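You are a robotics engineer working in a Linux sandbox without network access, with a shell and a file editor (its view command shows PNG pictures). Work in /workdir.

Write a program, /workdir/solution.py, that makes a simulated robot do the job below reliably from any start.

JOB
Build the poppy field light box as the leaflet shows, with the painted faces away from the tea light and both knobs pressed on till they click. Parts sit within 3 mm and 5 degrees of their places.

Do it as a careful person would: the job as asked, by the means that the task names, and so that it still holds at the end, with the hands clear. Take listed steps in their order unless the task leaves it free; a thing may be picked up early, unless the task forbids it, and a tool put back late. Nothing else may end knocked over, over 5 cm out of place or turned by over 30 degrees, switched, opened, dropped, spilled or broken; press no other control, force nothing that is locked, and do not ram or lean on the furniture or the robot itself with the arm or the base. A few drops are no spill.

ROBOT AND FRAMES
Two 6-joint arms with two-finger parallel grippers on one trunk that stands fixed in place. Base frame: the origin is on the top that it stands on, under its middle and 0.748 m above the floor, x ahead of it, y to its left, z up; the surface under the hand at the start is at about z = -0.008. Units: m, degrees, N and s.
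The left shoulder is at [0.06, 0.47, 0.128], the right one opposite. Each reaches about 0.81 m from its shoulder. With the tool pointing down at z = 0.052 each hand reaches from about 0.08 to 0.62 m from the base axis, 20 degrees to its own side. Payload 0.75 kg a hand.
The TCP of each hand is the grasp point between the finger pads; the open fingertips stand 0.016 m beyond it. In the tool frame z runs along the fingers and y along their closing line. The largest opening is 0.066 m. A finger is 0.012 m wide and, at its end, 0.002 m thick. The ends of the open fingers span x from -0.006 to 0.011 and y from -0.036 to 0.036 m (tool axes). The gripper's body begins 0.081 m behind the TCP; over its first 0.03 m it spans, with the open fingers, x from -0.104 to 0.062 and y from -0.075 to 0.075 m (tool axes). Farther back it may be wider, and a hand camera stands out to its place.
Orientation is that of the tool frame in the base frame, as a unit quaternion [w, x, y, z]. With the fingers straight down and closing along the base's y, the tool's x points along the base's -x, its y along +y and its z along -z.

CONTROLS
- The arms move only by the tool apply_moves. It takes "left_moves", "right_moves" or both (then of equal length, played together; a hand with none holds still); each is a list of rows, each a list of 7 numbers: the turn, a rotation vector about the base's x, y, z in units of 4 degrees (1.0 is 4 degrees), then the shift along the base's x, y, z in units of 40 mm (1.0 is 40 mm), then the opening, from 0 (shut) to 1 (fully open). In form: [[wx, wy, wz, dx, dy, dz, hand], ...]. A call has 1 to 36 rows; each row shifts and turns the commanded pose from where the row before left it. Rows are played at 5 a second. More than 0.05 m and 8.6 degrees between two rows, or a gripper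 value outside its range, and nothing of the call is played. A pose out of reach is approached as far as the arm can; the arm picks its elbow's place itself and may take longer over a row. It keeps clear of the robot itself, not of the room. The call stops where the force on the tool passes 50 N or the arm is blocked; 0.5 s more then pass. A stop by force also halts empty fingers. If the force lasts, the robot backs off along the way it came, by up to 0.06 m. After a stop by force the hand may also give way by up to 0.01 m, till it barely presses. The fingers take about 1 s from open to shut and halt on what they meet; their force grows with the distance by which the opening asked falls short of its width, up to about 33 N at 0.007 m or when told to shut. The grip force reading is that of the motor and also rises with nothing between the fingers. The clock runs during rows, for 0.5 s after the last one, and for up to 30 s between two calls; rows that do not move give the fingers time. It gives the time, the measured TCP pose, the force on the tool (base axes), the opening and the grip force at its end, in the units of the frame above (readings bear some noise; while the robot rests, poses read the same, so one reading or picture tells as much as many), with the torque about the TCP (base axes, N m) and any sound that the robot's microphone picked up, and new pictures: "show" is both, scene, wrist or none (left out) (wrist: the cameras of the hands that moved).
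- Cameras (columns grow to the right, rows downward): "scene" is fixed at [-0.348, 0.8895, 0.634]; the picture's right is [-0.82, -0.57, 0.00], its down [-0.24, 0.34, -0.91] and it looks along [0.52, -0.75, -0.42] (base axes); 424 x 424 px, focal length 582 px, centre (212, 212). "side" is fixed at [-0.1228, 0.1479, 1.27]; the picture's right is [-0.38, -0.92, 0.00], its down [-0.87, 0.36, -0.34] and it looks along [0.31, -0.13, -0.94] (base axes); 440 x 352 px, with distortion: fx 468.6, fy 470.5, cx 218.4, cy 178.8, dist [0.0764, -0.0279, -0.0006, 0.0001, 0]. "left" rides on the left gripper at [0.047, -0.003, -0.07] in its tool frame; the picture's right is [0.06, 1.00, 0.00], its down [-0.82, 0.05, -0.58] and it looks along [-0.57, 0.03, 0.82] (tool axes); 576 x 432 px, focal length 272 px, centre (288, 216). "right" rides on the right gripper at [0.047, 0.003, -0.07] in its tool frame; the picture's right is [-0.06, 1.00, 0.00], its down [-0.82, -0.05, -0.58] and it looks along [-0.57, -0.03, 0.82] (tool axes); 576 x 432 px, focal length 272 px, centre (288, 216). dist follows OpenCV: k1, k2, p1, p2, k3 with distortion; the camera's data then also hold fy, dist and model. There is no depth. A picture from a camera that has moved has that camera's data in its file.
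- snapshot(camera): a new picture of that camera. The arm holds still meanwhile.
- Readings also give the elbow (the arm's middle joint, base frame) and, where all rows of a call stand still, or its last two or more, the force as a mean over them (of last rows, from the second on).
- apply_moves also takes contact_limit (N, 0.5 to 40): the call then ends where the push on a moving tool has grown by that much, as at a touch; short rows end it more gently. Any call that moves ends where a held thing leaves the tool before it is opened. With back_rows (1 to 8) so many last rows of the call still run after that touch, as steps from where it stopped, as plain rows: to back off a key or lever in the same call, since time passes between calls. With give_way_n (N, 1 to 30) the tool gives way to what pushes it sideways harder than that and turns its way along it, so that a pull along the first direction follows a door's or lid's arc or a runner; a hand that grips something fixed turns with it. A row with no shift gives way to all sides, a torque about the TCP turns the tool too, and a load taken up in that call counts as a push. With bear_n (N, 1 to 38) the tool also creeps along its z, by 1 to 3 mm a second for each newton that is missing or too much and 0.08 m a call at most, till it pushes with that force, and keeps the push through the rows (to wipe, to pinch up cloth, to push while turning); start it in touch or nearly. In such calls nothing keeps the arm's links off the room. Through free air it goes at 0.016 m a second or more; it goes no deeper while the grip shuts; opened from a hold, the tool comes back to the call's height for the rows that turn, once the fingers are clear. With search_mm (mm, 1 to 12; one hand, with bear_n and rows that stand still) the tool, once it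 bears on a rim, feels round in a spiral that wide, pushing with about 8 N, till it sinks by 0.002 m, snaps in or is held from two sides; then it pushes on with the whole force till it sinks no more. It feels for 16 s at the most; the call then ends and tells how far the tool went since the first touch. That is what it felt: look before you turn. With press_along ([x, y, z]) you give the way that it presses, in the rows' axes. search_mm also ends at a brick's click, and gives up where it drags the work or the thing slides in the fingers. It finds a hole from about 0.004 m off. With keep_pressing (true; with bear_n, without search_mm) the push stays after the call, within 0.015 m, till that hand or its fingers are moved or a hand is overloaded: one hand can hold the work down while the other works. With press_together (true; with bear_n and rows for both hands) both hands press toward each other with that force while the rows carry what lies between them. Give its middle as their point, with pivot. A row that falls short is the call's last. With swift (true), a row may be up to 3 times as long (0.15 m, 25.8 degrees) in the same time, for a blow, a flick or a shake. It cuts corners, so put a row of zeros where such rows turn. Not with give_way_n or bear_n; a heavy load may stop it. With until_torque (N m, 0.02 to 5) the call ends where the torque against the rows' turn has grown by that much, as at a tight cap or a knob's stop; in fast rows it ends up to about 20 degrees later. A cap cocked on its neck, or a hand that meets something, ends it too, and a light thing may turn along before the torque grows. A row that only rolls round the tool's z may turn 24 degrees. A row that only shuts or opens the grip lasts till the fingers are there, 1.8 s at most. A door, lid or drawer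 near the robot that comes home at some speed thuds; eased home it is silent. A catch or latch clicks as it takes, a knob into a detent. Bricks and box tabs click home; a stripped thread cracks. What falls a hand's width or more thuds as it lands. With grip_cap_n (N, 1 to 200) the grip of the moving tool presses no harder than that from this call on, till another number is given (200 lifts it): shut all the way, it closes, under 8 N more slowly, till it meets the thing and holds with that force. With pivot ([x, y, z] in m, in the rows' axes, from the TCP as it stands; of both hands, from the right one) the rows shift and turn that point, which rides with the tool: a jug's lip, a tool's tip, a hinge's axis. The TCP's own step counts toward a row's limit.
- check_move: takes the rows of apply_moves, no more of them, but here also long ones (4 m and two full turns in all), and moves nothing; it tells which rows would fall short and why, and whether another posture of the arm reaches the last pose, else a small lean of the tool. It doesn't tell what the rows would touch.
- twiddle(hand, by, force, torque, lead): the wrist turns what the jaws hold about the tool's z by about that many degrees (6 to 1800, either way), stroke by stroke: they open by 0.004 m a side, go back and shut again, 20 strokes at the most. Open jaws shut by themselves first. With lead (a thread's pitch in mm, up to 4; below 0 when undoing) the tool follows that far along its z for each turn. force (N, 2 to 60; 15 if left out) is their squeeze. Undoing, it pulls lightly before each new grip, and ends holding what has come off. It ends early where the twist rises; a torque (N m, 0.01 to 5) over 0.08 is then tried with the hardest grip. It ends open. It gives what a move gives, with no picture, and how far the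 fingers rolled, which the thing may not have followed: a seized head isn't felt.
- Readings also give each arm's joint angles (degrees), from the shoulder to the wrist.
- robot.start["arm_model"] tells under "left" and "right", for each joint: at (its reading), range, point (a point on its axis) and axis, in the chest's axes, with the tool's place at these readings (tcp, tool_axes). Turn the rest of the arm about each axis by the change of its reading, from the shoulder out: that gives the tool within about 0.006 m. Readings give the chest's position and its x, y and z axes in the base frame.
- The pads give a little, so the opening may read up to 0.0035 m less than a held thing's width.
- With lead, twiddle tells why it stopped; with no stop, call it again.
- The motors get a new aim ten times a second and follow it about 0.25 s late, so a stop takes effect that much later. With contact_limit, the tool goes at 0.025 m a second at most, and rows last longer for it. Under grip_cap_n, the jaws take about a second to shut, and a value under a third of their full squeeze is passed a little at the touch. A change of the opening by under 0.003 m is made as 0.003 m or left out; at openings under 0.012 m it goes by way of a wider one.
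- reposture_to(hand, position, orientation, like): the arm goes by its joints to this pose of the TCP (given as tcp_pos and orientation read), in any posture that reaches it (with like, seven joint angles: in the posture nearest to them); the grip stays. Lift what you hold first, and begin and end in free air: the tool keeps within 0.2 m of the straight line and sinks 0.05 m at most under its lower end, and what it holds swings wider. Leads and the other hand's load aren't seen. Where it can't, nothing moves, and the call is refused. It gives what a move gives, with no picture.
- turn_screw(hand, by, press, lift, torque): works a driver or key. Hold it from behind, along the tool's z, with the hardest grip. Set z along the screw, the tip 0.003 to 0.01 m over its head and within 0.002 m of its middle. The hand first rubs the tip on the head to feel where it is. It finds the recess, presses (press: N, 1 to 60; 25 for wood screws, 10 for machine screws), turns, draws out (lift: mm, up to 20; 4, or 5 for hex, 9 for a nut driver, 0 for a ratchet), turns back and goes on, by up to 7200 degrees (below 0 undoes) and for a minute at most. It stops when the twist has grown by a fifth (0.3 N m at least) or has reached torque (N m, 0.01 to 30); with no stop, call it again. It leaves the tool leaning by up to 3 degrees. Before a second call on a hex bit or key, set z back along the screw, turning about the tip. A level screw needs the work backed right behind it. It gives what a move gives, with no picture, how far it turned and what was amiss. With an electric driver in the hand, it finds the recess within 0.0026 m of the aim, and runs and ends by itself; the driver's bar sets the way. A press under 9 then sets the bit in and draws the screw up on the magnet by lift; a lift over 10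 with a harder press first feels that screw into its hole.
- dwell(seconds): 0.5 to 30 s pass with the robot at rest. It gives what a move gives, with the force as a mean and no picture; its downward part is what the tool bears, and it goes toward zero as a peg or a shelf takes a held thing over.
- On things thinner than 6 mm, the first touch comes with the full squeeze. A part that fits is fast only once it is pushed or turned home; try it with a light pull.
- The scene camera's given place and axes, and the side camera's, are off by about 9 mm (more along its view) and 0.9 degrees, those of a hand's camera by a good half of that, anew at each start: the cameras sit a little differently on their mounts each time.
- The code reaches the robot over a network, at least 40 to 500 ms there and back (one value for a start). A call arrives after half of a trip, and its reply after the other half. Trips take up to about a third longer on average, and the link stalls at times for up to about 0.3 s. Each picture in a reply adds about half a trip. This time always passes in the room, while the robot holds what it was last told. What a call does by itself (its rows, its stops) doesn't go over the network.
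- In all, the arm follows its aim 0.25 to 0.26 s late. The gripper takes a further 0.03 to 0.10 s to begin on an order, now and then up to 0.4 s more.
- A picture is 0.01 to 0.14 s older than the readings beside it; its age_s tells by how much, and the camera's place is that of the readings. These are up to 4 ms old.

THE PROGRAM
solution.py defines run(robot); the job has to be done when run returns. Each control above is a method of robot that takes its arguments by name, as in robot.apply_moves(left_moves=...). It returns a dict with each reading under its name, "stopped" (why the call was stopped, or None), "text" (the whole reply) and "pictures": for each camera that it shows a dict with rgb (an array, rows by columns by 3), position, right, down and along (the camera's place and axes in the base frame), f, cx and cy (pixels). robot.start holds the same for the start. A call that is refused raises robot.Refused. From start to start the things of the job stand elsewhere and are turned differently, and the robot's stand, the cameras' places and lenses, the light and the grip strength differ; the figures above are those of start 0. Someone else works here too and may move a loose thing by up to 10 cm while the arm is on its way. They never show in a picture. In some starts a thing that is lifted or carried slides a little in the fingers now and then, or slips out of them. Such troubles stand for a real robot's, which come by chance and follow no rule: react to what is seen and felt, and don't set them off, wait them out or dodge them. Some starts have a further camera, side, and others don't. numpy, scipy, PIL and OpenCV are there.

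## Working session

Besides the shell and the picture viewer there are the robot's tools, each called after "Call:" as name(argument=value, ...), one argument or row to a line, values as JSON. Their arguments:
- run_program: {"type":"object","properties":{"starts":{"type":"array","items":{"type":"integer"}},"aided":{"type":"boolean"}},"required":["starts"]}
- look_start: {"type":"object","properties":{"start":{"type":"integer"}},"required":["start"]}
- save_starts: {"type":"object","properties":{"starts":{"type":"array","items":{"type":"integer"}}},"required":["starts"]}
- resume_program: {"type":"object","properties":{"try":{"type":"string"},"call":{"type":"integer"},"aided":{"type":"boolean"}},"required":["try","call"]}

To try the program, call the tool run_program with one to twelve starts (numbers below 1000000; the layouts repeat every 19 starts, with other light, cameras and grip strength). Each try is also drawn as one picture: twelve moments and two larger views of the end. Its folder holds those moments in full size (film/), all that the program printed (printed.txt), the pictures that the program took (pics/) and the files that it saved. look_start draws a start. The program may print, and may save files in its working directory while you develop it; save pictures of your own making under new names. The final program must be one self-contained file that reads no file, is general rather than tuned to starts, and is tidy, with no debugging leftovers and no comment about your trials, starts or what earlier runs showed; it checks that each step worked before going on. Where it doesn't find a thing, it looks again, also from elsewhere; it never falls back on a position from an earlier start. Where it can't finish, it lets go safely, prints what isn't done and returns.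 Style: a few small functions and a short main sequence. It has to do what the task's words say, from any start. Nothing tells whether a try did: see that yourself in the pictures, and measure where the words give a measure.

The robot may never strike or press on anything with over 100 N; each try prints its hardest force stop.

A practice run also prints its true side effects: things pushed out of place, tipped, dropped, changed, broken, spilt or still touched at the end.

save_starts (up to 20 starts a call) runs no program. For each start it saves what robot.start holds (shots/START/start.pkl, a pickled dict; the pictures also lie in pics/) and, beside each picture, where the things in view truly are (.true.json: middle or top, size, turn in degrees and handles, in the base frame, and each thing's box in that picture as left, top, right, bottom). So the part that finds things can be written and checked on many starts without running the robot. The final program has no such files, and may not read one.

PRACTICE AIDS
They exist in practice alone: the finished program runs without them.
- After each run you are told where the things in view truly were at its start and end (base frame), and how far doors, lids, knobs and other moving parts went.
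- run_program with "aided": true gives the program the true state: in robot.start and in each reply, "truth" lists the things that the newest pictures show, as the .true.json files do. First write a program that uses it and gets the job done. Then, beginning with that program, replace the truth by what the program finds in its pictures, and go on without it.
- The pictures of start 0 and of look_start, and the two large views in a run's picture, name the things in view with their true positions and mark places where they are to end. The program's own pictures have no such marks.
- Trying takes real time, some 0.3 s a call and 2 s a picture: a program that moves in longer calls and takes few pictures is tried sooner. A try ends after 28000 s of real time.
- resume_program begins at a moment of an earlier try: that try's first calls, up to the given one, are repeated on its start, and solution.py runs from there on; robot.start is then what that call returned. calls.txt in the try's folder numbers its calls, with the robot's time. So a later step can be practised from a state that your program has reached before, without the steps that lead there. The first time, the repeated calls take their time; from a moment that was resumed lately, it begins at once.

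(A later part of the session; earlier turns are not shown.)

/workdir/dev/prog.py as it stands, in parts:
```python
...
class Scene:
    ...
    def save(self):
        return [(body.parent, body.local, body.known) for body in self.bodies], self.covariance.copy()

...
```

View /workdir/dev/m.png

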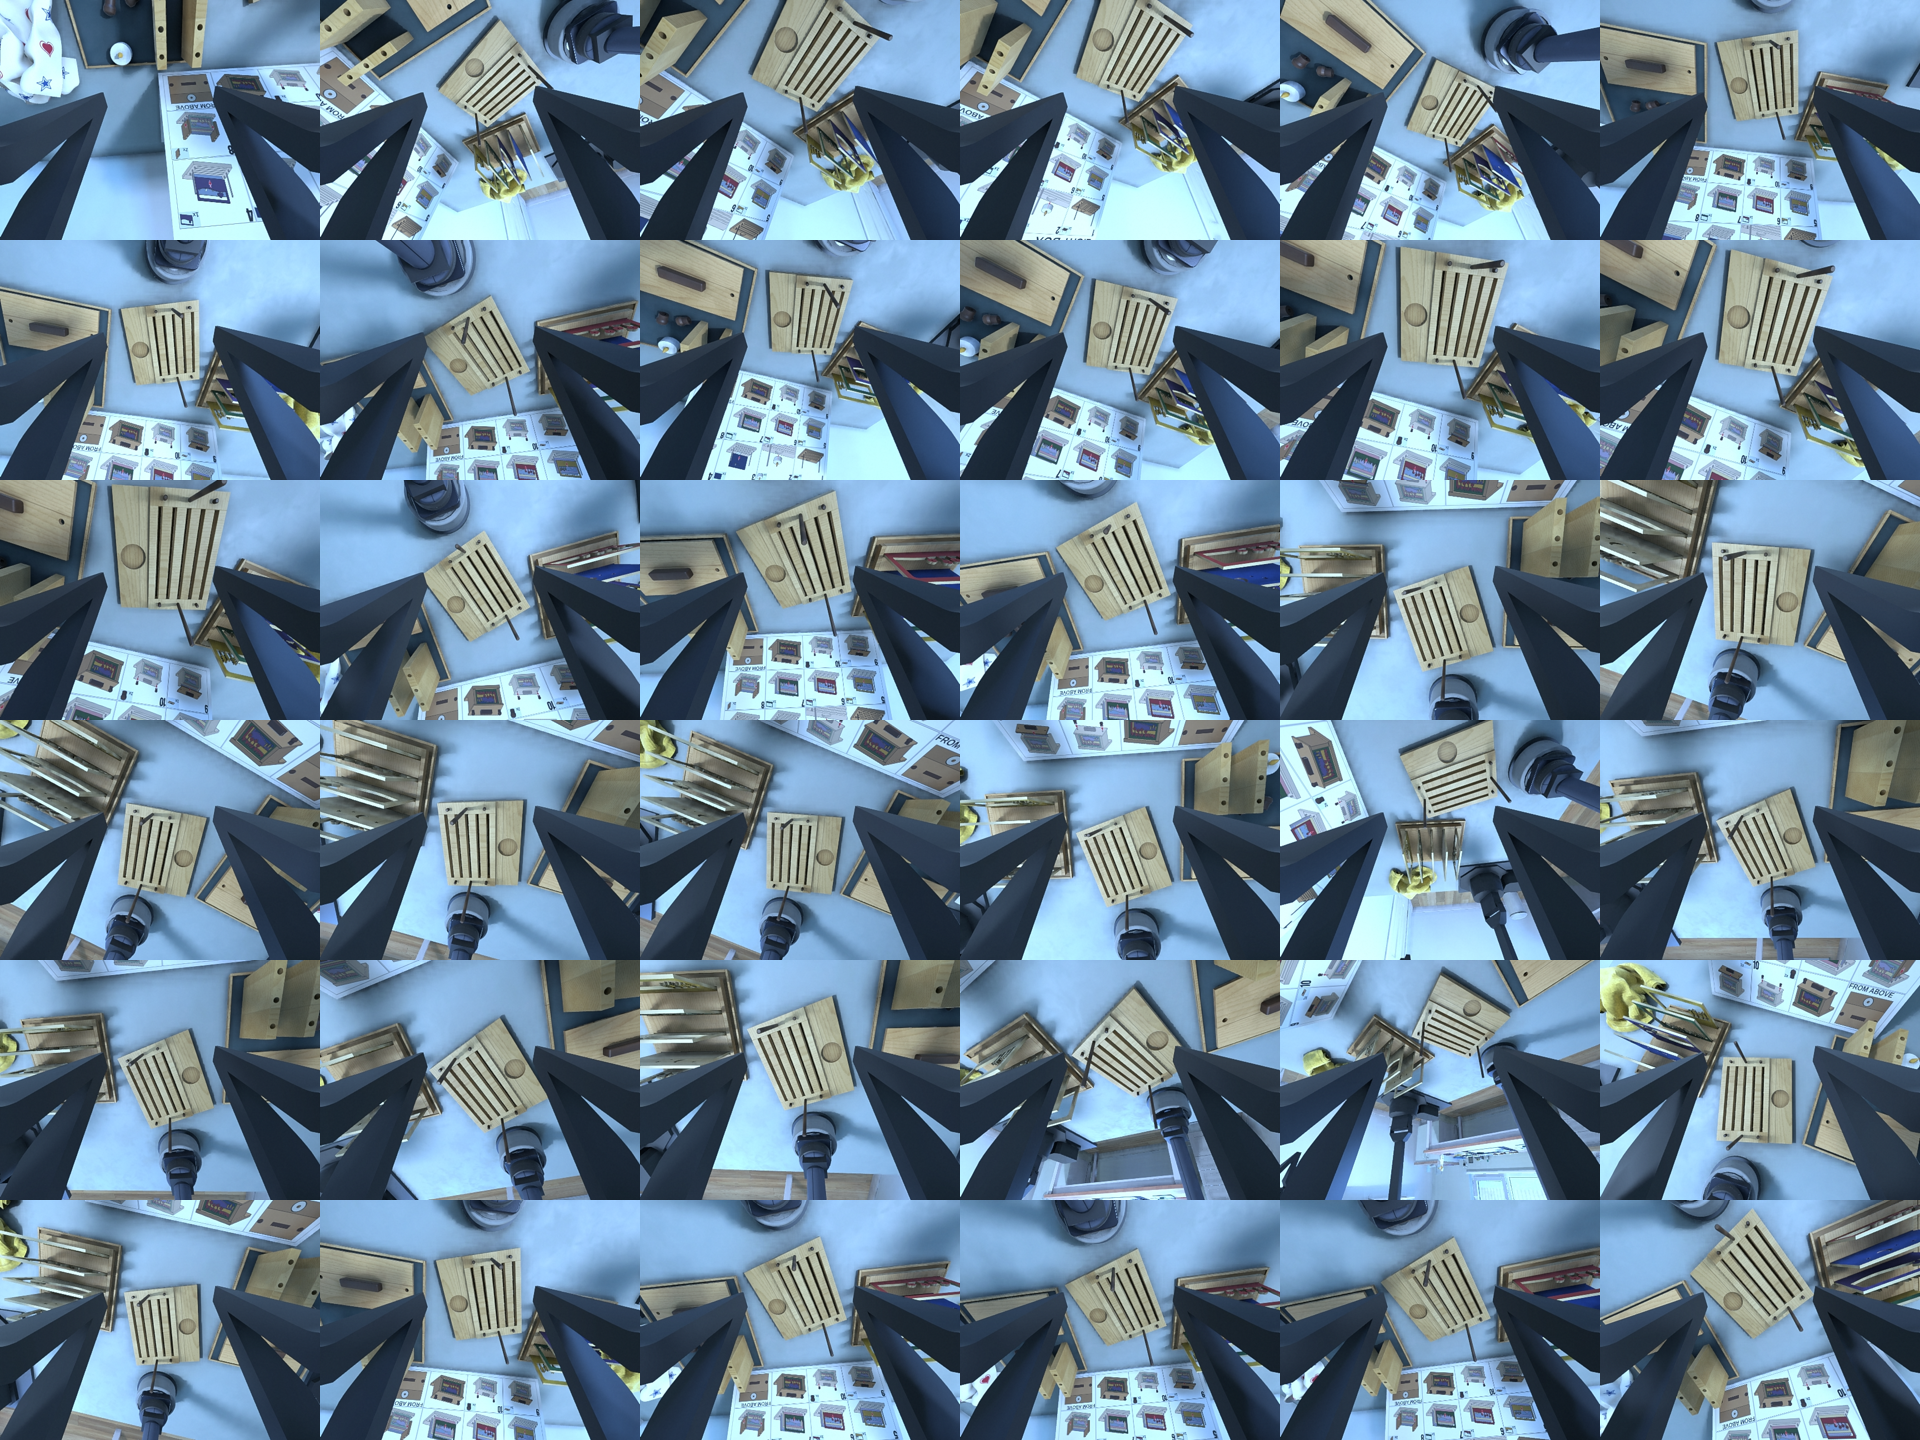

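```bash
cd /workdir; ls shots | wc -l; ls shots | tr '\n' ' '; ls shots/0 shots/0/pics; for d in runs/*; do [ -f $d/pics/000_right.png ] && echo $d; done | wc -l; cat src/a_geom.py | sed -n 95,232p
```

```text
20
0 1 10 11 12 13 14 15 16 17 18 2 3 34 4 5 6 7 8 9 shots/0:
pics
start.pkl

shots/0/pics:
000_left.json
000_left.png
000_left.true.json
000_right.json
000_right.png
000_right.true.json
000_scene.json
000_scene.png
000_scene.true.json
000_side.json
000_side.png
000_side.true.json
24
    angle = (np.arange(count) + 0.5) * 2 * np.pi / count
    return np.stack([x + radius * np.cos(angle), y + radius * np.sin(angle), z + 0 * angle], 1)


def post(x, y, zs, radius):
    return solid(np.vstack([circle(x, y, z, radius, 8) for z in zs]))


def line(start, end, step=6):
    """Rows of (point, direction) along an edge."""
    run = np.subtract(end, start)
    count = max(2, round(norm(run) / step))
    return np.c_[start + np.outer((np.arange(count) + 0.5) / count, run), np.tile(unit(run), (count, 1))]


def loop(corners, step=6):
    return np.vstack([line(a, b, step) for a, b in zip(corners, np.roll(corners, 1, 0))])


def frame(xs, ys, z, step=6):
    return loop([(xs[0], ys[0], z), (xs[1], ys[0], z), (xs[1], ys[1], z), (xs[0], ys[1], z)], step)


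def box(xs, ys, zs, step=6):
    uprights = [line((x, y, zs[0]), (x, y, zs[1]), step) for x in xs for y in ys]
    return np.vstack([frame(xs, ys, z, step) for z in zs] + uprights)


def ring(x, y, z, radius):
    points = circle(x, y, z, radius, int(np.clip(2 * radius, 10, 30)))
    return np.c_[points, unit(np.cross((0, 0, 1), points - (x, y, z)))]


def lathe(x, y, profile):
    return np.vstack([circle(x, y, z, radius, 36) for radius, z in profile])


def grid(xs, ys, zs, step=18):
    axes = [np.linspace(a, b, int(np.ceil((b - a) / step)) + 1) for a, b in (xs, ys, zs)]
    return np.array(list(itertools.product(*axes)))


class Shape:
    """Sharp edges, round pieces (seen by their outline), solids that hide and block, points on the skin.

    A picture shows it well with `enough` edge samples, and it counts as found where the share `need` of them match.
    """

    def __init__(self, edges, solids, rounds=(), skin=None, colour='wood', core=None, need=0.62, enough=60):
        self.edges, self.solids, self.rounds = np.vstack([np.empty((0, 6)), *edges]), np.array(solids), rounds
        self.skin, self.colour, self.need, self.enough = skin, colour, need, enough
        points = np.vstack([self.edges[:, :3], *rounds])
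        self.middle = (points.min(0) + points.max(0)) / 2
        self.core = core if core is not None else self.middle + 0.6 * (self.edges[::8, :3] - self.middle)

    def outline(self, eye):
        """Edge samples as seen from the eye, hidden ones included. A shape without edges shows only its contour."""
        rows = [self.edges]
        for points in self.rounds:
            ray = unit(points.mean(0) - eye)
            rim = points[cv2.convexHull(flattened(points, eye, ray), returnPoints=False)[:, 0]]
            rim = np.vstack([rim, rim[:1]])
            runs = np.diff(rim, axis=0)
            seen = norm(np.cross(runs, ray), axis=1)
            marks = np.r_[0, np.cumsum(seen)]
            at = np.arange(0.5, marks[-1], np.clip(marks[-1] / 36, 2, 6))
            piece = np.searchsorted(marks, at) - 1
            share = (at - marks[piece]) / seen[piece]
            rows.append(np.c_[rim[piece] + share[:, None] * runs[piece], unit(runs[piece])])
        rows = np.vstack(rows)
        for points in self.rounds * (not len(self.edges)):
            hull, samples = cv2.convexHull(flattened(points, eye, ray)), flattened(rows[:, :3], eye, ray)
            rows = rows[[cv2.pointPolygonTest(hull, at, True) < 0.2 for at in samples.tolist()]]
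        return rows


def flattened(points, eye, ray):
    """The points in perspective, at about their true scale."""
    across, depths = unit(np.cross(ray, (0.01, 0.02, 1))), (points - eye) @ ray
    return np.float32((points - eye) @ np.stack([across, np.cross(ray, across)], 1) * norm(eye) / depths[:, None])


ROD_X, ROD_Y, ROD_TOP, DECK, WALL_TOP, ROOF_TOP, FLOOR, RACK_TOP = 80, -25, 126, 20, 108.5, 115.5, 6, 17.7


def base_shape():
    profile = [(91.5, -78.6, 0.5), (91.5, 78.6, 0.5), (92, 79, 15), (92, 29, 15), (92, 29, DECK), (92, -79.2, DECK)]
    edges = [loop([(side * x, y, z) for x, y, z in profile]) for side in (-1, 1)]
    edges += [line((-x, y, z), (x, y, z)) for x, y, z in profile if (y, z) != (29, 15)]
    edges += [frame((-70.8, 70.8), (y - 3.4, y + 3.4), DECK, 12) for y in ROD_Y + 20 * np.arange(-2, 3)]
    edges.append(ring(0, 54, 15, 19.7))
    solids, rounds = [block((-91.6, 91.6), (-78.7, y), (0, z)) for y, z in ((29, DECK), (78.7, 15))], []
    for x, (dy, top) in itertools.product((-ROD_X, ROD_X), ((0, ROD_TOP), (-34, DECK + 10), (34, DECK + 10))):
        rounds.append(lathe(x, ROD_Y + dy, [(2.95, DECK), (2.95, top - 1), (1.9, top)]))
        solids.append(post(x, ROD_Y + dy, (DECK, top - 0.5), 3))
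    return Shape(edges, solids, rounds, need=0.57, enough=90)


def board_shape(x, y, edges=(), solids=()):
    edges = [box((-x, x), (-y, y), (0, 9.5), 9), frame((4 - x, x - 4), (4 - y, y - 4), 9.5, 9), *edges]
    rims = [block((s * x, s * (x - 4)), (-y, y), (0, 9.5)) for s in (1, -1)]
    rims += [block((-x, x), (s * y, s * (y - 4)), (0, 9.5)) for s in (1, -1)]
    return Shape(edges, [block((-x, x), (-y, y), (0, FLOOR)), *rims, *solids], colour=None)


def slab_shape(x, y, height, holes=(), colour='wood', edges=(), solids=()):
    size = (-x, x), (-y, y), (0, height)
    edges = [box(*size), *[ring(*hole, height, 3.7) for hole in holes], *edges]
    return Shape(edges, [block(*size), *solids], skin=grid(*size), colour=colour)


def leaflet_shape():
    """The leaning sheet, its prop and the room's wall behind it."""
    sheet = carry(turn(X, -30), np.array([(-212, 0, 0), (212, 0, 0), (212, 0, 305), (-212, 0, 305)]))
    solids = [solid(np.vstack([sheet, [(-212, 193, 0), (212, 193, 0)]])), block((-900, 900), (215, 900), (0, 1500))]
    return Shape([loop(sheet, 10)], solids, colour='white', enough=80)


BASE, LEAFLET = base_shape(), leaflet_shape()
TRAY = board_shape(115, 130, solids=[post(x, y, (0, FLOOR + 10), 3.5) for x in (-82, -30) for y in (34, 102)])
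SLOTS = 36 * np.arange(-2, 3)
RACK = board_shape(90, 100, [frame((-78, 78), (-88, 88), RACK_TOP, 9)], [block((-78, 78), (-88, 88), (0, RACK_TOP))])
FULL_RACK = Shape([RACK.edges, *[box((-70, 70), (y - 2, y + 2), (FLOOR, FLOOR + 100)) for y in SLOTS]],
                  [*RACK.solids, *[block((-70, 70), (y - 2, y + 2), (FLOOR, FLOOR + 100)) for y in SLOTS]],
                  colour=None, enough=150)
PANEL = slab_shape(70, 2, 100, colour=None)
WALL = slab_shape(52, 7, WALL_TOP - DECK, [(-34, 0), (0, 0), (34, 0)])
ROOF = slab_shape(92, 54, 7, [(-ROD_X, 0), (ROD_X, 0)], edges=[frame((-33, 33), (-8, 8), 7)],
                  solids=[block((-33, 33), (-8, 8), (7, 24))])
ROOF.rounds = [np.vstack([grid((-33, 33), (-8, 8), (7, 23), 99), grid((-31, 31), (-6, 6), (25, 25), 99)])]
LIGHT = Shape([ring(0, 0, 18.5, 18.6)], [post(0, 0, (0, 18), 19.5), post(0, 0, (18, 33), 4)],
              [lathe(0, 0, [(18.9, 0.3), (18.9, 18)]), lathe(0, 0, [(3, 19), (4.6, 24), (4, 28), (0.4, 37)])],
              lathe(0, 0, [(19, 0), (19, 18)])[::4], 'white', circle(0, 0, 18.5, 13, 12), 0.55, 45)
KNOB = Shape([], [post(0, 0, (0, 13), 8), post(0, 0, (12.7, 23), 9.6)],
             [lathe(0, 0, [(7, 0), (7.7, 0.7), (7.7, 14)]),
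              lathe(0, 0, [(8.5, 12.5), (9.75, 16.5), (8.9, 22), (5, 24.4), (1, 25)])],
             lathe(0, 0, [(8, 0), (10, 17), (5, 25)])[::6], 'brown',
             np.vstack([circle(0, 0, z, 3.5, 4) for z in (4, 9, 15, 20)]), 0.6, 25)
```

```bash
cd /workdir; cat src/c_arm.py; nproc; free -g
```

```text
# ---------------------------------------------------------------- arms

JOINT_AXES = Z, Y, Y, Z, Y, Z
LINKS = [np.eye(4), shift(60, 0, 300), shift(z=300), np.eye(4), shift(z=199.7), np.eye(4)]
LOWEST = np.array([-60, -20, 27, -110, 15, -168])
HIGHEST = np.array([130, 66, 150, 110, 120, 168])
TIP = 16
WOBBLE = spread(0.15, 0.6)
SAG = np.array([0, 0.16, 0.1, 0.3, 0.2, 0])
GIVE = np.array([0.2, 0.22, 0.19, 0.4, 0.4, 0.4])
HAND_BALLS = np.array([(0, y, -96, 22) for y in range(-60, 61, 30)]
                      + [(47, 0, -75, 16), (28, 0, -82, 12), (-45, 0, -130, 25), (-75, 0, -125, 35)]
                      + [(0, 0, z, 36) for z in (-130, -165, -205)])
HAND_SOLIDS = np.array([block((-22, 22), (-76, 76), (-112, -80)), block((-105, 30), (-28, 28), (-230, -100))])


def finger_size(z):
    """Half the width and the thickness of a finger at a place along the tool."""
    return 6 + 0.37 * (TIP - z), 2 + 0.32 * (TIP - z)


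def hand_balls(opening):
    balls = [(x * (half - thick / 2), y * (opening + thick) / 2, z, thick / 2)
             for z in (TIP - 1, 9, 1, -10, -25, -48) for half, thick in [finger_size(z)]
             for x in (-1, 0, 1) for y in (-1, 1)]
    return np.vstack([balls, HAND_BALLS + (0, 0, 0, 5)])


def finger_solid(side):
    return solid([(x * (half + 1.5), side * y, z) for z in (TIP + 1, -62) for half, thick in [finger_size(z)]
                  for x in (-1, 1) for y in (0, thick + 1.5)])


FINGERS = {side: finger_solid(side) for side in (1, -1)}


class Arm(Body):
    """An arm's flange. Its six errors in the filter are the offsets of the joint readings, held in `local`."""

    def __init__(self, scene, robot, side):
        self.robot, self.side, self.sign = robot, side, 1 if side == 'left' else -1
        self.senses = np.array([-self.sign, 1, 1, -self.sign, 1, -self.sign])
        self.root = shift(60, 470 * self.sign, 128)
        stand = Body(scene, side + ' stand', None, None, np.eye(4), spread(0.3, 3.5, self.root))
        super().__init__(scene, side, None, stand, np.zeros(6), np.eye(6) * 2.3 ** 2)
        self.tool = Body(scene, side + ' tool', None, self, np.eye(4), WOBBLE)
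        self.read(robot.start)
        picture = robot.start['pictures'][side]
        mount = np.eye(4)
        mount[:3, :3] = Rotation.from_matrix(np.array([picture[k] for k in ('right', 'down', 'along')]).T).as_matrix()
        mount[:3, 3] = np.array(picture['position']) * 1000
        self.camera = Body(scene, side + ' camera', None, self.tool, inv(self.links(self.q)[-1]) @ mount,
                           spread(0.5, 3.5))
        self.aim, self.grip, self.looked_from, self.load, self.claims = self.q, self.opening, self.q, None, []
        self.drift = np.zeros(6)
        scene.arms.append(self)

    def links(self, angles):
        """The nominal pose of each joint, the last being the tool's."""
        pose, poses = self.root, []
        for j, axis in enumerate(JOINT_AXES):
            poses.append(pose @ turn(axis, self.senses[j] * angles[..., j]))
            pose = poses[-1] @ LINKS[j]
        return poses

    def screws(self, angles):
        """The twist in the room for one degree of each joint."""
        poses = self.links(angles)
        axes = np.array([pose[:3, axis] * sense for pose, axis, sense in zip(poses, JOINT_AXES, self.senses)])
        return np.radians(np.c_[axes, np.cross([pose[:3, 3] for pose in poses], axes)].T)

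    def levers(self, angles, point):
        """The torque on each joint (N m) for one newton that presses down on a point."""
        screws = self.screws(angles)
        return -np.degrees(np.cross(screws[:3].T, point[:3])[:, 2] + screws[5]) / 1000

    def softness(self, angles):
        """How far each joint's aim has to lead against the arm's weight, and how much more against friction."""
        poses = self.links(angles)
        load = sum(-weight * self.levers(angles, poses[joint] @ centre) * (np.arange(6) <= joint)
                   for joint, weight, centre in ((1, 8, (30, 0, 150, 1)), (2, 7, (0, 0, 150, 1)),
                                                 (5, 10, (-20, 0, -120, 1))))
        return SAG * load + self.drift, np.maximum(0.17, 0.1 + 0.085 * abs(load))

    def correct(self, error):
        self.local = self.local + error

    def pose(self):
        return self.parent.local @ self.links(self.q + self.local)[-1]

    def jacobian(self):
        rows = self.parent.jacobian()
        rows[:, self.slot] = self.screws(self.q + self.local)
        return rows

    def solve(self, tool):
        """The joint readings that bring the tool to these poses; NaN where it is out of reach."""
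        flange = inv(self.parent.local @ self.root) @ tool @ inv(self.tool.local)
        x, y, z = np.moveaxis((flange @ inv(LINKS[4]))[..., :3, 3], -1, 0)
        upper, fore, crank = np.hypot(60, 300), 300, np.arctan2(60, 300)
        far = np.sqrt(x * x + y * y + z * z)
        with np.errstate(invalid='ignore'):
            elbow = np.arccos((far ** 2 - upper ** 2 - fore ** 2) / (2 * upper * fore)) + crank
            raised = np.arccos((far ** 2 + upper ** 2 - fore ** 2) / (2 * upper * far)) + crank
        angles = list(np.degrees([np.arctan2(y, x), np.arctan2(np.hypot(x, y), z) - raised, elbow]))
        wrist = turn(Y, -angles[1] - angles[2]) @ turn(Z, -angles[0]) @ flange
        angles += list(np.degrees([np.arctan2(wrist[..., 1, 2], wrist[..., 0, 2]),
                                   np.arccos(np.clip(wrist[..., 2, 2], -1, 1)),
                                   np.arctan2(wrist[..., 2, 1], -wrist[..., 2, 0])]))
        return np.stack(angles, -1) * self.senses - self.local

    def demand(self, postures):
        if not (np.array(postures)[..., 2] > LOWEST[2] - 9).all():
            raise Trouble(f'the {self.side} arm does not reach so far')

    def read(self, reply):
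        """Merges the readings of the joints and of the tool's pose."""
        joints = np.delete(reply[self.side + '_joint angles'], 2)
        pose = shift(*np.multiply(reply[self.side + '_tcp_pos'], 1000))
        pose[:3, :3] = Rotation.from_quat(np.roll(reply[self.side + '_orientation'], -1)).as_matrix()
        tool, noise = self.links(joints)[-1], np.repeat([np.radians(0.035), 0.13], 3)
        rows = np.vstack([adjoint(inv(tool)) @ self.screws(joints) / noise[:, None], np.eye(6) / 0.03])
        self.q = joints + np.linalg.lstsq(rows, np.r_[twist_of(inv(tool) @ pose) / noise, np.zeros(6)], rcond=None)[0]
        self.opening = reply[self.side + '_gripper_width'] * 1000
        self.scene.listen(reply)

    def solids(self):
        fingers = [FINGERS[side] @ shift(y=-side * self.opening / 2) for side in (1, -1)]
        return np.concatenate([fingers, HAND_SOLIDS]) @ inv(self.tool.pose())

    def other(self):
        return self.scene.arms[self is self.scene.arms[0]]

    def balls(self, q, opening, laden=True):
        """Centres and radii of balls that fill the hand, its load and the arm."""
        poses = self.parent.local @ self.links(q + self.local)
        balls = hand_balls(opening)
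        if self.load and laden:
            balls = np.vstack([balls, np.pad(carry(self.load.local, self.load.shape.skin), ((0, 0), (0, 1)))])
        fore = carry(poses[2], np.outer([0, 50, 100, 150, 200, 250], (0, 0, 1)))
        upper = carry(poses[1], np.outer([120, 180, 240, 300], (0, 0, 1)))
        centres = np.concatenate([carry(poses[-1] @ self.tool.local, balls[:, :3]), fore, upper], -2)
        return centres, np.r_[balls[:, 3], [36] * 10]

    def call(self, control, **arguments):
        try:
            reply = getattr(self.robot, control)(**arguments)
        except self.robot.Refused as refusal:
            raise Trouble(f'the {self.side} arm cannot go there: {refusal}') from refusal
        self.read(reply)
        return reply

    def send(self, aims, grip, **options):
        """Commands a row of joint aims."""
        poses = self.links(np.array([self.aim, *aims]))[-1]
        turns = Rotation.from_matrix(poses[1:, :3, :3] @ poses[:-1, :3, :3].swapaxes(1, 2)).as_rotvec(degrees=True)
        rows = []
        for row in np.c_[turns / 4, np.diff(poses[:, :3, 3], axis=0) / 40]:
            parts = int(max(norm(row[:3]) / 2, norm(row[3:]) / 1.2)) + 1
            rows += [[*(row / parts).tolist(), float(grip / 66)]] * parts
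        self.grip = grip
        for first in range(0, len(rows), 36):
            reply = self.call('apply_moves', **{self.side + '_moves': rows[first:first + 36]}, **options)
            if reply['stopped'] or re.search('out of reach|commanded pose is now the measured', reply['text']):
                self.aim, self.drift = self.q, np.zeros(6)
                raise Trouble(f'the {self.side} arm stopped: {reply["stopped"] or "out of reach"}')
        self.aim = aims[-1]

    def follow(self, path, grip=None, free=True):
        """Moves the joint readings along a path. In free air, what they fall short corrects later aims."""
        self.demand(path)
        last, way, aims = self.q, np.zeros(6), []
        for q in path:
            moves = (abs(q - last) > 0.08) | (np.sign(q - last) == way)
            way, last = np.where(moves, np.sign(q - last), way), np.where(moves, q, last)
            sag, play = self.softness(last)
            aims.append(last + sag + way * play)
        self.send(aims + aims[-1:] * (1 + (len(path) > 6)), self.grip if grip is None else grip)
        if free:
            self.drift = self.drift + 0.5 * (last - self.q).clip(-1, 1)

    def anchor(self, q):
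        """Goes to a posture by an absolute command, so that the commanded pose is known from here on."""
        pose = self.links(q)[-1]
        self.call('reposture_to', hand=self.side, position=(pose[:3, 3] / 1000).tolist(),
                  orientation=np.roll(Rotation.from_matrix(pose[:3, :3]).as_quat(), 1).tolist(),
                  like=np.insert(q, 2, 0).tolist())
        self.aim, self.drift = q, np.zeros(6)

    def squeeze(self, grip, **options):
        self.send([self.aim] * 3, grip, **options)

    def push(self, q, point, force):
        """Presses straight down on a point from a posture: the aims lead by as much as the joints give."""
        (sag, play), levers = self.softness(q), self.levers(q + self.local, point)
        aim = q + sag + GIVE * levers * force + play * np.clip(levers * force, -1, 1)
        self.send(np.linspace(self.aim, aim, 4)[[1, 2, 3, 3, 3, 3]], self.grip)
2
               total        used        free      shared  buff/cache   available
Mem:               3           0           3           0           0           3
Swap:              0           0           0
```

Call:
save_starts(
  starts=[500001,500002,500003,500004,500005,500006,500007,500008,500009,500010,500011,500012,500013,500014,500015,500016,500017,500018,500019,500020],
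)

```text
shots/500001: start.pkl, pics/000_scene.true.json, pics/000_right.true.json, pics/000_left.true.json, pics/000_side.true.json
shots/500002: start.pkl, pics/000_scene.true.json, pics/000_right.true.json, pics/000_left.true.json, pics/000_side.true.json
shots/500003: start.pkl, pics/000_scene.true.json, pics/000_right.true.json, pics/000_left.true.json, pics/000_side.true.json
shots/500004: start.pkl, pics/000_scene.true.json, pics/000_right.true.json, pics/000_left.true.json, pics/000_side.true.json
shots/500005: start.pkl, pics/000_scene.true.json, pics/000_right.true.json, pics/000_left.true.json, pics/000_side.true.json
shots/500006: start.pkl, pics/000_scene.true.json, pics/000_right.true.json, pics/000_left.true.json, pics/000_side.true.json
shots/500007: start.pkl, pics/000_scene.true.json, pics/000_right.true.json, pics/000_left.true.json, pics/000_side.true.json
shots/500008: start.pkl, pics/000_scene.true.json, pics/000_right.true.json, pics/000_left.true.json, pics/000_side.true.json
shots/500009: start.pkl, pics/000_scene.true.json, pics/000_right.true.json, pics/000_left.true.json, pics/000_side.true.json
shots/500010: start.pkl, pics/000_scene.true.json, pics/000_right.true.json, pics/000_left.true.json, pics/000_side.true.json
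shots/500011: start.pkl, pics/000_scene.true.json, pics/000_right.true.json, pics/000_left.true.json, pics/000_side.true.json
shots/500012: start.pkl, pics/000_scene.true.json, pics/000_right.true.json, pics/000_left.true.json, pics/000_side.true.json
shots/500013: start.pkl, pics/000_scene.true.json, pics/000_right.true.json, pics/000_left.true.json, pics/000_side.true.json
shots/500014: start.pkl, pics/000_scene.true.json, pics/000_right.true.json, pics/000_left.true.json, pics/000_side.true.json
shots/500015: start.pkl, pics/000_scene.true.json, pics/000_right.true.json, pics/000_left.true.json, pics/000_side.true.json
shots/500016: start.pkl, pics/000_scene.true.json, pics/000_right.true.json, pics/000_left.true.json, pics/000_side.true.json
shots/500017: start.pkl, pics/000_scene.true.json, pics/000_right.true.json, pics/000_left.true.json, pics/000_side.true.json
shots/500018: start.pkl, pics/000_scene.true.json, pics/000_right.true.json, pics/000_left.true.json, pics/000_side.true.json
shots/500019: start.pkl, pics/000_scene.true.json, pics/000_right.true.json, pics/000_left.true.json, pics/000_side.true.json
shots/500020: start.pkl, pics/000_scene.true.json, pics/000_right.true.json, pics/000_left.true.json, pics/000_side.true.json
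```

```bash
cd /workdir; python3 -c "
from PIL import Image, ImageDraw
import glob
fs=sorted(glob.glob('runs/05[23]*/pics/000_right.png')+glob.glob('shots/*/pics/000_right.png'))
print(len(fs))
W=Image.new('RGB',(1920,1440))
for i,f in enumerate(fs[:64]):
    im=Image.open(f); im.thumbnail((240,180)); ImageDraw.Draw(im).text((2,168),f.split('/')[1][-6:],fill='red'); W.paste(im,((i%8)*240,(i//8)*180))
W.save('dev/m.png')"
```

```text
63
```

View /workdir/dev/m.png

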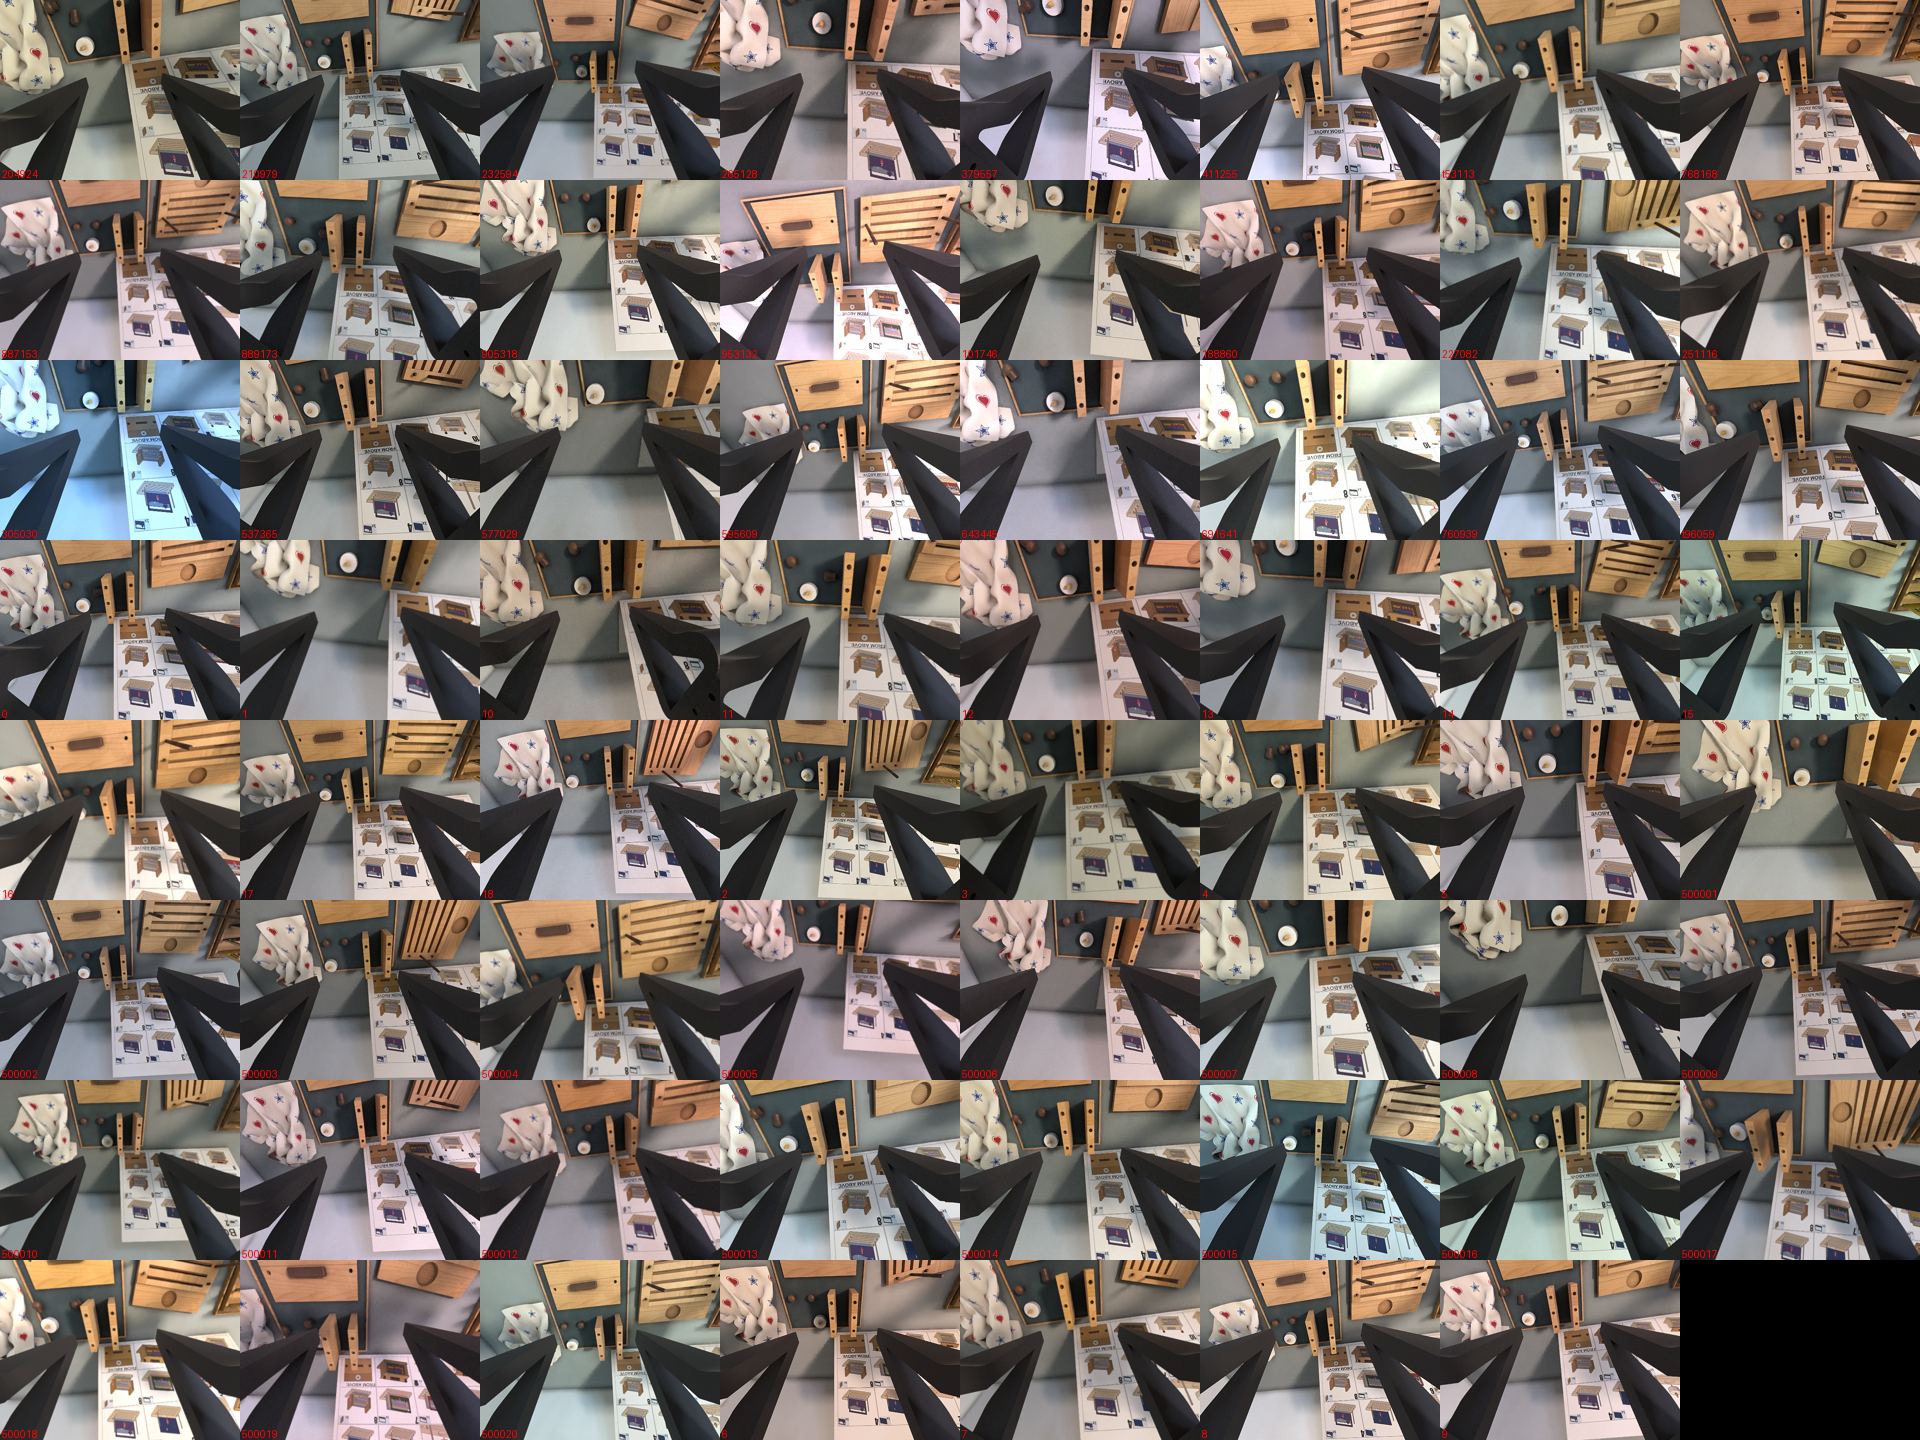

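```bash
cd /workdir; cat > dev/cast.py <<'E'
import numpy as np, glob, cv2
from PIL import Image
np.set_printoptions(precision=2,suppress=True,linewidth=200)
def tint(rgb,lo=60):
    p=np.float32(rgb[::4,::4]).reshape(-1,3); p=p[(p.max(1)<245)&(p.mean(1)>lo)]
    return np.median(-np.diff(np.log(p+5)),0)
def finger(rgb):
    p=np.float32(np.r_[rgb[225:250,30:100].reshape(-1,3),rgb[225:250,490:560].reshape(-1,3)])
    return -np.diff(np.log(np.median(p,0)+1)),np.median(p)
if __name__=='__main__':
  for d in sorted(glob.glob('runs/05[23]*')):
    s=d[-12:]
    for side in 'right','left':
        fs=sorted(glob.glob(f'{d}/pics/*_{side}.png'))
        ims=[np.array(Image.open(f).convert('RGB')) for f in fs[:1]+fs[1::3]]
        t=np.array([tint(i) for i in ims]); f=np.array([finger(i)[0] for i in ims])
        s+=f' | t0 {t[0]} med {np.median(t,0)} sd {t.std(0)} f0 {f[0]} fmed {np.median(f,0)} sd {f.std(0)}'
    print(s)
E
python3 dev/cast.py
```

```text
_start204924 | t0 [0.01 0.11] med [0.02 0.11] sd [0.05 0.07] f0 [0.04 0.12] fmed [0.05 0.12] sd [0.07 0.08] | t0 [ 0.02 -0.02] med [ 0.01 -0.01] sd [0.03 0.04] f0 [ 0.03 -0.08] fmed [ 0.   -0.03] sd [0.09 0.09]
_start210979 | t0 [-0.03  0.03] med [-0.02  0.04] sd [0.02 0.01] f0 [-0.03 -0.  ] fmed [0.   0.05] sd [0.07 0.04] | t0 [0.04 0.12] med [0.03 0.11] sd [0.05 0.07] f0 [0.1 0.1] fmed [0.08 0.14] sd [0.06 0.08]
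_start232594 | t0 [0.01 0.02] med [-0.01  0.03] sd [0.04 0.03] f0 [ 0.03 -0.03] fmed [ 0.03 -0.03] sd [0.03 0.03] | t0 [0.1  0.13] med [0.05 0.1 ] sd [0.02 0.02] f0 [0.08 0.14] fmed [0.1  0.09] sd [0.06 0.11]
_start265128 | t0 [0.08 0.01] med [0.09 0.02] sd [0.05 0.03] f0 [ 0.13 -0.  ] fmed [0.13 0.05] sd [0.07 0.04] | t0 [0.05 0.15] med [0.02 0.12] sd [0.03 0.03] f0 [0.06 0.13] fmed [0.09 0.18] sd [0.05 0.06]
_start379557 | t0 [ 0.05 -0.08] med [ 0.09 -0.07] sd [0.06 0.08] f0 [ 0.12 -0.1 ] fmed [ 0.11 -0.08] sd [0.04 0.04] | t0 [0.12 0.06] med [0.1  0.05] sd [0.05 0.06] f0 [0.11 0.06] fmed [0.11 0.04] sd [0.01 0.03]
_start411255 | t0 [ 0.08 -0.01] med [ 0.06 -0.03] sd [0.07 0.07] f0 [ 0.02 -0.09] fmed [ 0.07 -0.02] sd [0.07 0.08] | t0 [0.14 0.03] med [0.1  0.03] sd [0.06 0.07] f0 [ 0.15 -0.  ] fmed [ 0.13 -0.02] sd [0.04 0.04]
2_start53113 | t0 [0.01 0.06] med [0.02 0.06] sd [0.04 0.05] f0 [0.02 0.02] fmed [0.05 0.07] sd [0.05 0.06] | t0 [ 0.11 -0.01] med [ 0.06 -0.02] sd [0.03 0.02] f0 [ 0.07 -0.04] fmed [ 0.08 -0.03] sd [0.03 0.03]
_start768168 | t0 [0.1  0.07] med [0.09 0.07] sd [0.06 0.05] f0 [0.09 0.02] fmed [0.14 0.07] sd [0.07 0.06] | t0 [0.12 0.08] med [0.03 0.04] sd [0.05 0.08] f0 [ 0.05 -0.02] fmed [0.05 0.05] sd [0.05 0.07]
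_start887153 | t0 [ 0.08 -0.01] med [ 0.07 -0.01] sd [0.06 0.06] f0 [ 0.05 -0.05] fmed [0.12 0.  ] sd [0.06 0.05] | t0 [0.16 0.27] med [0.07 0.15] sd [0.05 0.06] f0 [0.14 0.13] fmed [0.07 0.09] sd [0.04 0.05]
_start889173 | t0 [-0.01  0.04] med [-0.01  0.02] sd [0.03 0.02] f0 [-0.   -0.03] fmed [0.03 0.  ] sd [0.05 0.05] | t0 [-0.03  0.05] med [-0.05  0.05] sd [0.07 0.07] f0 [-0.08 -0.03] fmed [-0.04  0.  ] sd [0.07 0.07]
_start905318 | t0 [0.01 0.07] med [0.03 0.09] sd [0.06 0.06] f0 [0.06 0.05] fmed [0.07 0.06] sd [0.06 0.03] | t0 [0.05 0.1 ] med [0.04 0.1 ] sd [0.04 0.05] f0 [0.06 0.09] fmed [0.09 0.09] sd [0.08 0.06]
_start953132 | t0 [ 0.1  -0.06] med [ 0.1  -0.06] sd [0.03 0.03] f0 [ 0.14 -0.07] fmed [ 0.12 -0.07] sd [0.03 0.03] | t0 [0.16 0.11] med [0.05 0.  ] sd [0.04 0.07] f0 [ 0.08 -0.03] fmed [ 0.06 -0.04] sd [0.05 0.07]
_start101746 | t0 [0.02 0.07] med [0.05 0.11] sd [0.06 0.08] f0 [0.09 0.08] fmed [0.1 0.1] sd [0.07 0.07] | t0 [0.05 0.15] med [0.05 0.15] sd [0.05 0.04] f0 [0.05 0.08] fmed [0.07 0.11] sd [0.05 0.07]
_start188860 | t0 [ 0.11 -0.01] med [0.11 0.  ] sd [0.03 0.03] f0 [ 0.1  -0.05] fmed [ 0.14 -0.02] sd [0.07 0.05] | t0 [0.04 0.01] med [0.04 0.01] sd [0.05 0.06] f0 [-0.   -0.03] fmed [ 0.03 -0.02] sd [0.04 0.05]
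_start227082 | t0 [-0.02  0.02] med [-0.02  0.03] sd [0.04 0.02] f0 [0.08 0.02] fmed [-0.02  0.02] sd [0.05 0.04] | t0 [0.03 0.07] med [0.01 0.06] sd [0.03 0.02] f0 [0.07 0.05] fmed [0.02 0.07] sd [0.06 0.08]
_start251116 | t0 [0.09 0.05] med [0.1  0.07] sd [0.04 0.03] f0 [0.07 0.05] fmed [0.16 0.1 ] sd [0.09 0.04] | t0 [ 0.07 -0.01] med [ 0.05 -0.01] sd [0.06 0.08] f0 [ 0.08 -0.05] fmed [0.08 0.  ] sd [0.03 0.05]
_start305030 | t0 [-0.27 -0.22] med [-0.24 -0.2 ] sd [0.02 0.01] f0 [-0.29 -0.24] fmed [-0.32 -0.28] sd [0.03 0.03] | t0 [0.07 0.03] med [0.07 0.03] sd [0. 0.] f0 [ 0.06 -0.03] fmed [ 0.06 -0.03] sd [0. 0.]
_start537365 | t0 [0.03 0.06] med [0.03 0.06] sd [0.02 0.01] f0 [0.03 0.03] fmed [0.03 0.03] sd [0.04 0.05] | t0 [0.05 0.09] med [0.05 0.09] sd [0.06 0.05] f0 [0.08 0.06] fmed [0.1  0.12] sd [0.07 0.11]
_start577029 | t0 [0.01 0.06] med [0.04 0.07] sd [0.06 0.06] f0 [0.03 0.03] fmed [0.06 0.03] sd [0.05 0.05] | t0 [ 0.05 -0.04] med [ 0.03 -0.05] sd [0.04 0.04] f0 [ 0.04 -0.12] fmed [ 0.03 -0.12] sd [0.04 0.03]
_start595609 | t0 [0.03 0.  ] med [0.04 0.  ] sd [0.06 0.07] f0 [ 0.04 -0.  ] fmed [0.07 0.  ] sd [0.03 0.02] | t0 [0.2 0.1] med [ 0.09 -0.03] sd [0.03 0.03] f0 [ 0.13 -0.05] fmed [ 0.11 -0.07] sd [0.03 0.05]
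_start643445 | t0 [ 0.03 -0.04] med [ 0.06 -0.03] sd [0.07 0.07] f0 [ 0.11 -0.06] fmed [ 0.09 -0.03] sd [0.04 0.03] | t0 [0.12 0.09] med [0.12 0.09] sd [0.04 0.06] f0 [0.18 0.08] fmed [0.13 0.06] sd [0.03 0.04]
_start691641 | t0 [-0.04  0.04] med [0.01 0.08] sd [0.04 0.02] f0 [0.03 0.04] fmed [0.02 0.08] sd [0.05 0.08] | t0 [-0.03 -0.01] med [ 0.01 -0.  ] sd [0.05 0.08] f0 [ 0.02 -0.06] fmed [ 0.01 -0.01] sd [0.05 0.05]
_start760939 | t0 [-0.03 -0.05] med [-0.02 -0.04] sd [0.08 0.07] f0 [-0.06 -0.09] fmed [-0.02 -0.05] sd [0.04 0.05] | t0 [0.1  0.07] med [0.05 0.05] sd [0.02 0.01] f0 [0.08 0.03] fmed [0.08 0.03] sd [0.03 0.05]
3_start96059 | t0 [0.04 0.03] med [0.03 0.02] sd [0.07 0.08] f0 [ 0.06 -0.02] fmed [0.06 0.05] sd [0.05 0.06] | t0 [0.06 0.16] med [-0.03  0.1 ] sd [0.02 0.02] f0 [-0.    0.02] fmed [0.   0.09] sd [0.03 0.04]
```

Call:
save_starts(
  starts=[500021,500022,500023,500024,500025,500026,500027,500028,500029,500030,500031,500032,500033,500034,500035,500036,500037,500038,500039,305030],
)

```text
shots/500021: start.pkl, pics/000_scene.true.json, pics/000_right.true.json, pics/000_left.true.json, pics/000_side.true.json
shots/500022: start.pkl, pics/000_scene.true.json, pics/000_right.true.json, pics/000_left.true.json, pics/000_side.true.json
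shots/500023: start.pkl, pics/000_scene.true.json, pics/000_right.true.json, pics/000_left.true.json, pics/000_side.true.json
shots/500024: start.pkl, pics/000_scene.true.json, pics/000_right.true.json, pics/000_left.true.json, pics/000_side.true.json
shots/500025: start.pkl, pics/000_scene.true.json, pics/000_right.true.json, pics/000_left.true.json, pics/000_side.true.json
shots/500026: start.pkl, pics/000_scene.true.json, pics/000_right.true.json, pics/000_left.true.json, pics/000_side.true.json
shots/500027: start.pkl, pics/000_scene.true.json, pics/000_right.true.json, pics/000_left.true.json, pics/000_side.true.json
shots/500028: start.pkl, pics/000_scene.true.json, pics/000_right.true.json, pics/000_left.true.json, pics/000_side.true.json
shots/500029: start.pkl, pics/000_scene.true.json, pics/000_right.true.json, pics/000_left.true.json, pics/000_side.true.json
shots/500030: start.pkl, pics/000_scene.true.json, pics/000_right.true.json, pics/000_left.true.json, pics/000_side.true.json
shots/500031: start.pkl, pics/000_scene.true.json, pics/000_right.true.json, pics/000_left.true.json, pics/000_side.true.json
shots/500032: start.pkl, pics/000_scene.true.json, pics/000_right.true.json, pics/000_left.true.json, pics/000_side.true.json
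shots/500033: start.pkl, pics/000_scene.true.json, pics/000_right.true.json, pics/000_left.true.json, pics/000_side.true.json
shots/500034: start.pkl, pics/000_scene.true.json, pics/000_right.true.json, pics/000_left.true.json, pics/000_side.true.json
shots/500035: start.pkl, pics/000_scene.true.json, pics/000_right.true.json, pics/000_left.true.json, pics/000_side.true.json
shots/500036: start.pkl, pics/000_scene.true.json, pics/000_right.true.json, pics/000_left.true.json, pics/000_side.true.json
shots/500037: start.pkl, pics/000_scene.true.json, pics/000_right.true.json, pics/000_left.true.json, pics/000_side.true.json
shots/500038: start.pkl, pics/000_scene.true.json, pics/000_right.true.json, pics/000_left.true.json, pics/000_side.true.json
shots/500039: start.pkl, pics/000_scene.true.json, pics/000_right.true.json, pics/000_left.true.json, pics/000_side.true.json
shots/305030: start.pkl, pics/000_scene.true.json, pics/000_right.true.json, pics/000_left.true.json, pics/000_side.true.json
```

Call:
save_starts(
  starts=[500041,500042,500043,500044,500045,500046,500047,500048,500049,500050,500051,500052,500053,500054,500055,500056,500057,500058,500059,500060],
)

```text
shots/500041: start.pkl, pics/000_scene.true.json, pics/000_right.true.json, pics/000_left.true.json, pics/000_side.true.json
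shots/500042: start.pkl, pics/000_scene.true.json, pics/000_right.true.json, pics/000_left.true.json, pics/000_side.true.json
shots/500043: start.pkl, pics/000_scene.true.json, pics/000_right.true.json, pics/000_left.true.json, pics/000_side.true.json
shots/500044: start.pkl, pics/000_scene.true.json, pics/000_right.true.json, pics/000_left.true.json, pics/000_side.true.json
shots/500045: start.pkl, pics/000_scene.true.json, pics/000_right.true.json, pics/000_left.true.json, pics/000_side.true.json
shots/500046: start.pkl, pics/000_scene.true.json, pics/000_right.true.json, pics/000_left.true.json, pics/000_side.true.json
shots/500047: start.pkl, pics/000_scene.true.json, pics/000_right.true.json, pics/000_left.true.json, pics/000_side.true.json
shots/500048: start.pkl, pics/000_scene.true.json, pics/000_right.true.json, pics/000_left.true.json, pics/000_side.true.json
shots/500049: start.pkl, pics/000_scene.true.json, pics/000_right.true.json, pics/000_left.true.json, pics/000_side.true.json
shots/500050: start.pkl, pics/000_scene.true.json, pics/000_right.true.json, pics/000_left.true.json, pics/000_side.true.json
shots/500051: start.pkl, pics/000_scene.true.json, pics/000_right.true.json, pics/000_left.true.json, pics/000_side.true.json
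shots/500052: start.pkl, pics/000_scene.true.json, pics/000_right.true.json, pics/000_left.true.json, pics/000_side.true.json
shots/500053: start.pkl, pics/000_scene.true.json, pics/000_right.true.json, pics/000_left.true.json, pics/000_side.true.json
shots/500054: start.pkl, pics/000_scene.true.json, pics/000_right.true.json, pics/000_left.true.json, pics/000_side.true.json
shots/500055: start.pkl, pics/000_scene.true.json, pics/000_right.true.json, pics/000_left.true.json, pics/000_side.true.json
shots/500056: start.pkl, pics/000_scene.true.json, pics/000_right.true.json, pics/000_left.true.json, pics/000_side.true.json
shots/500057: start.pkl, pics/000_scene.true.json, pics/000_right.true.json, pics/000_left.true.json, pics/000_side.true.json
shots/500058: start.pkl, pics/000_scene.true.json, pics/000_right.true.json, pics/000_left.true.json, pics/000_side.true.json
shots/500059: start.pkl, pics/000_scene.true.json, pics/000_right.true.json, pics/000_left.true.json, pics/000_side.true.json
shots/500060: start.pkl, pics/000_scene.true.json, pics/000_right.true.json, pics/000_left.true.json, pics/000_side.true.json
```

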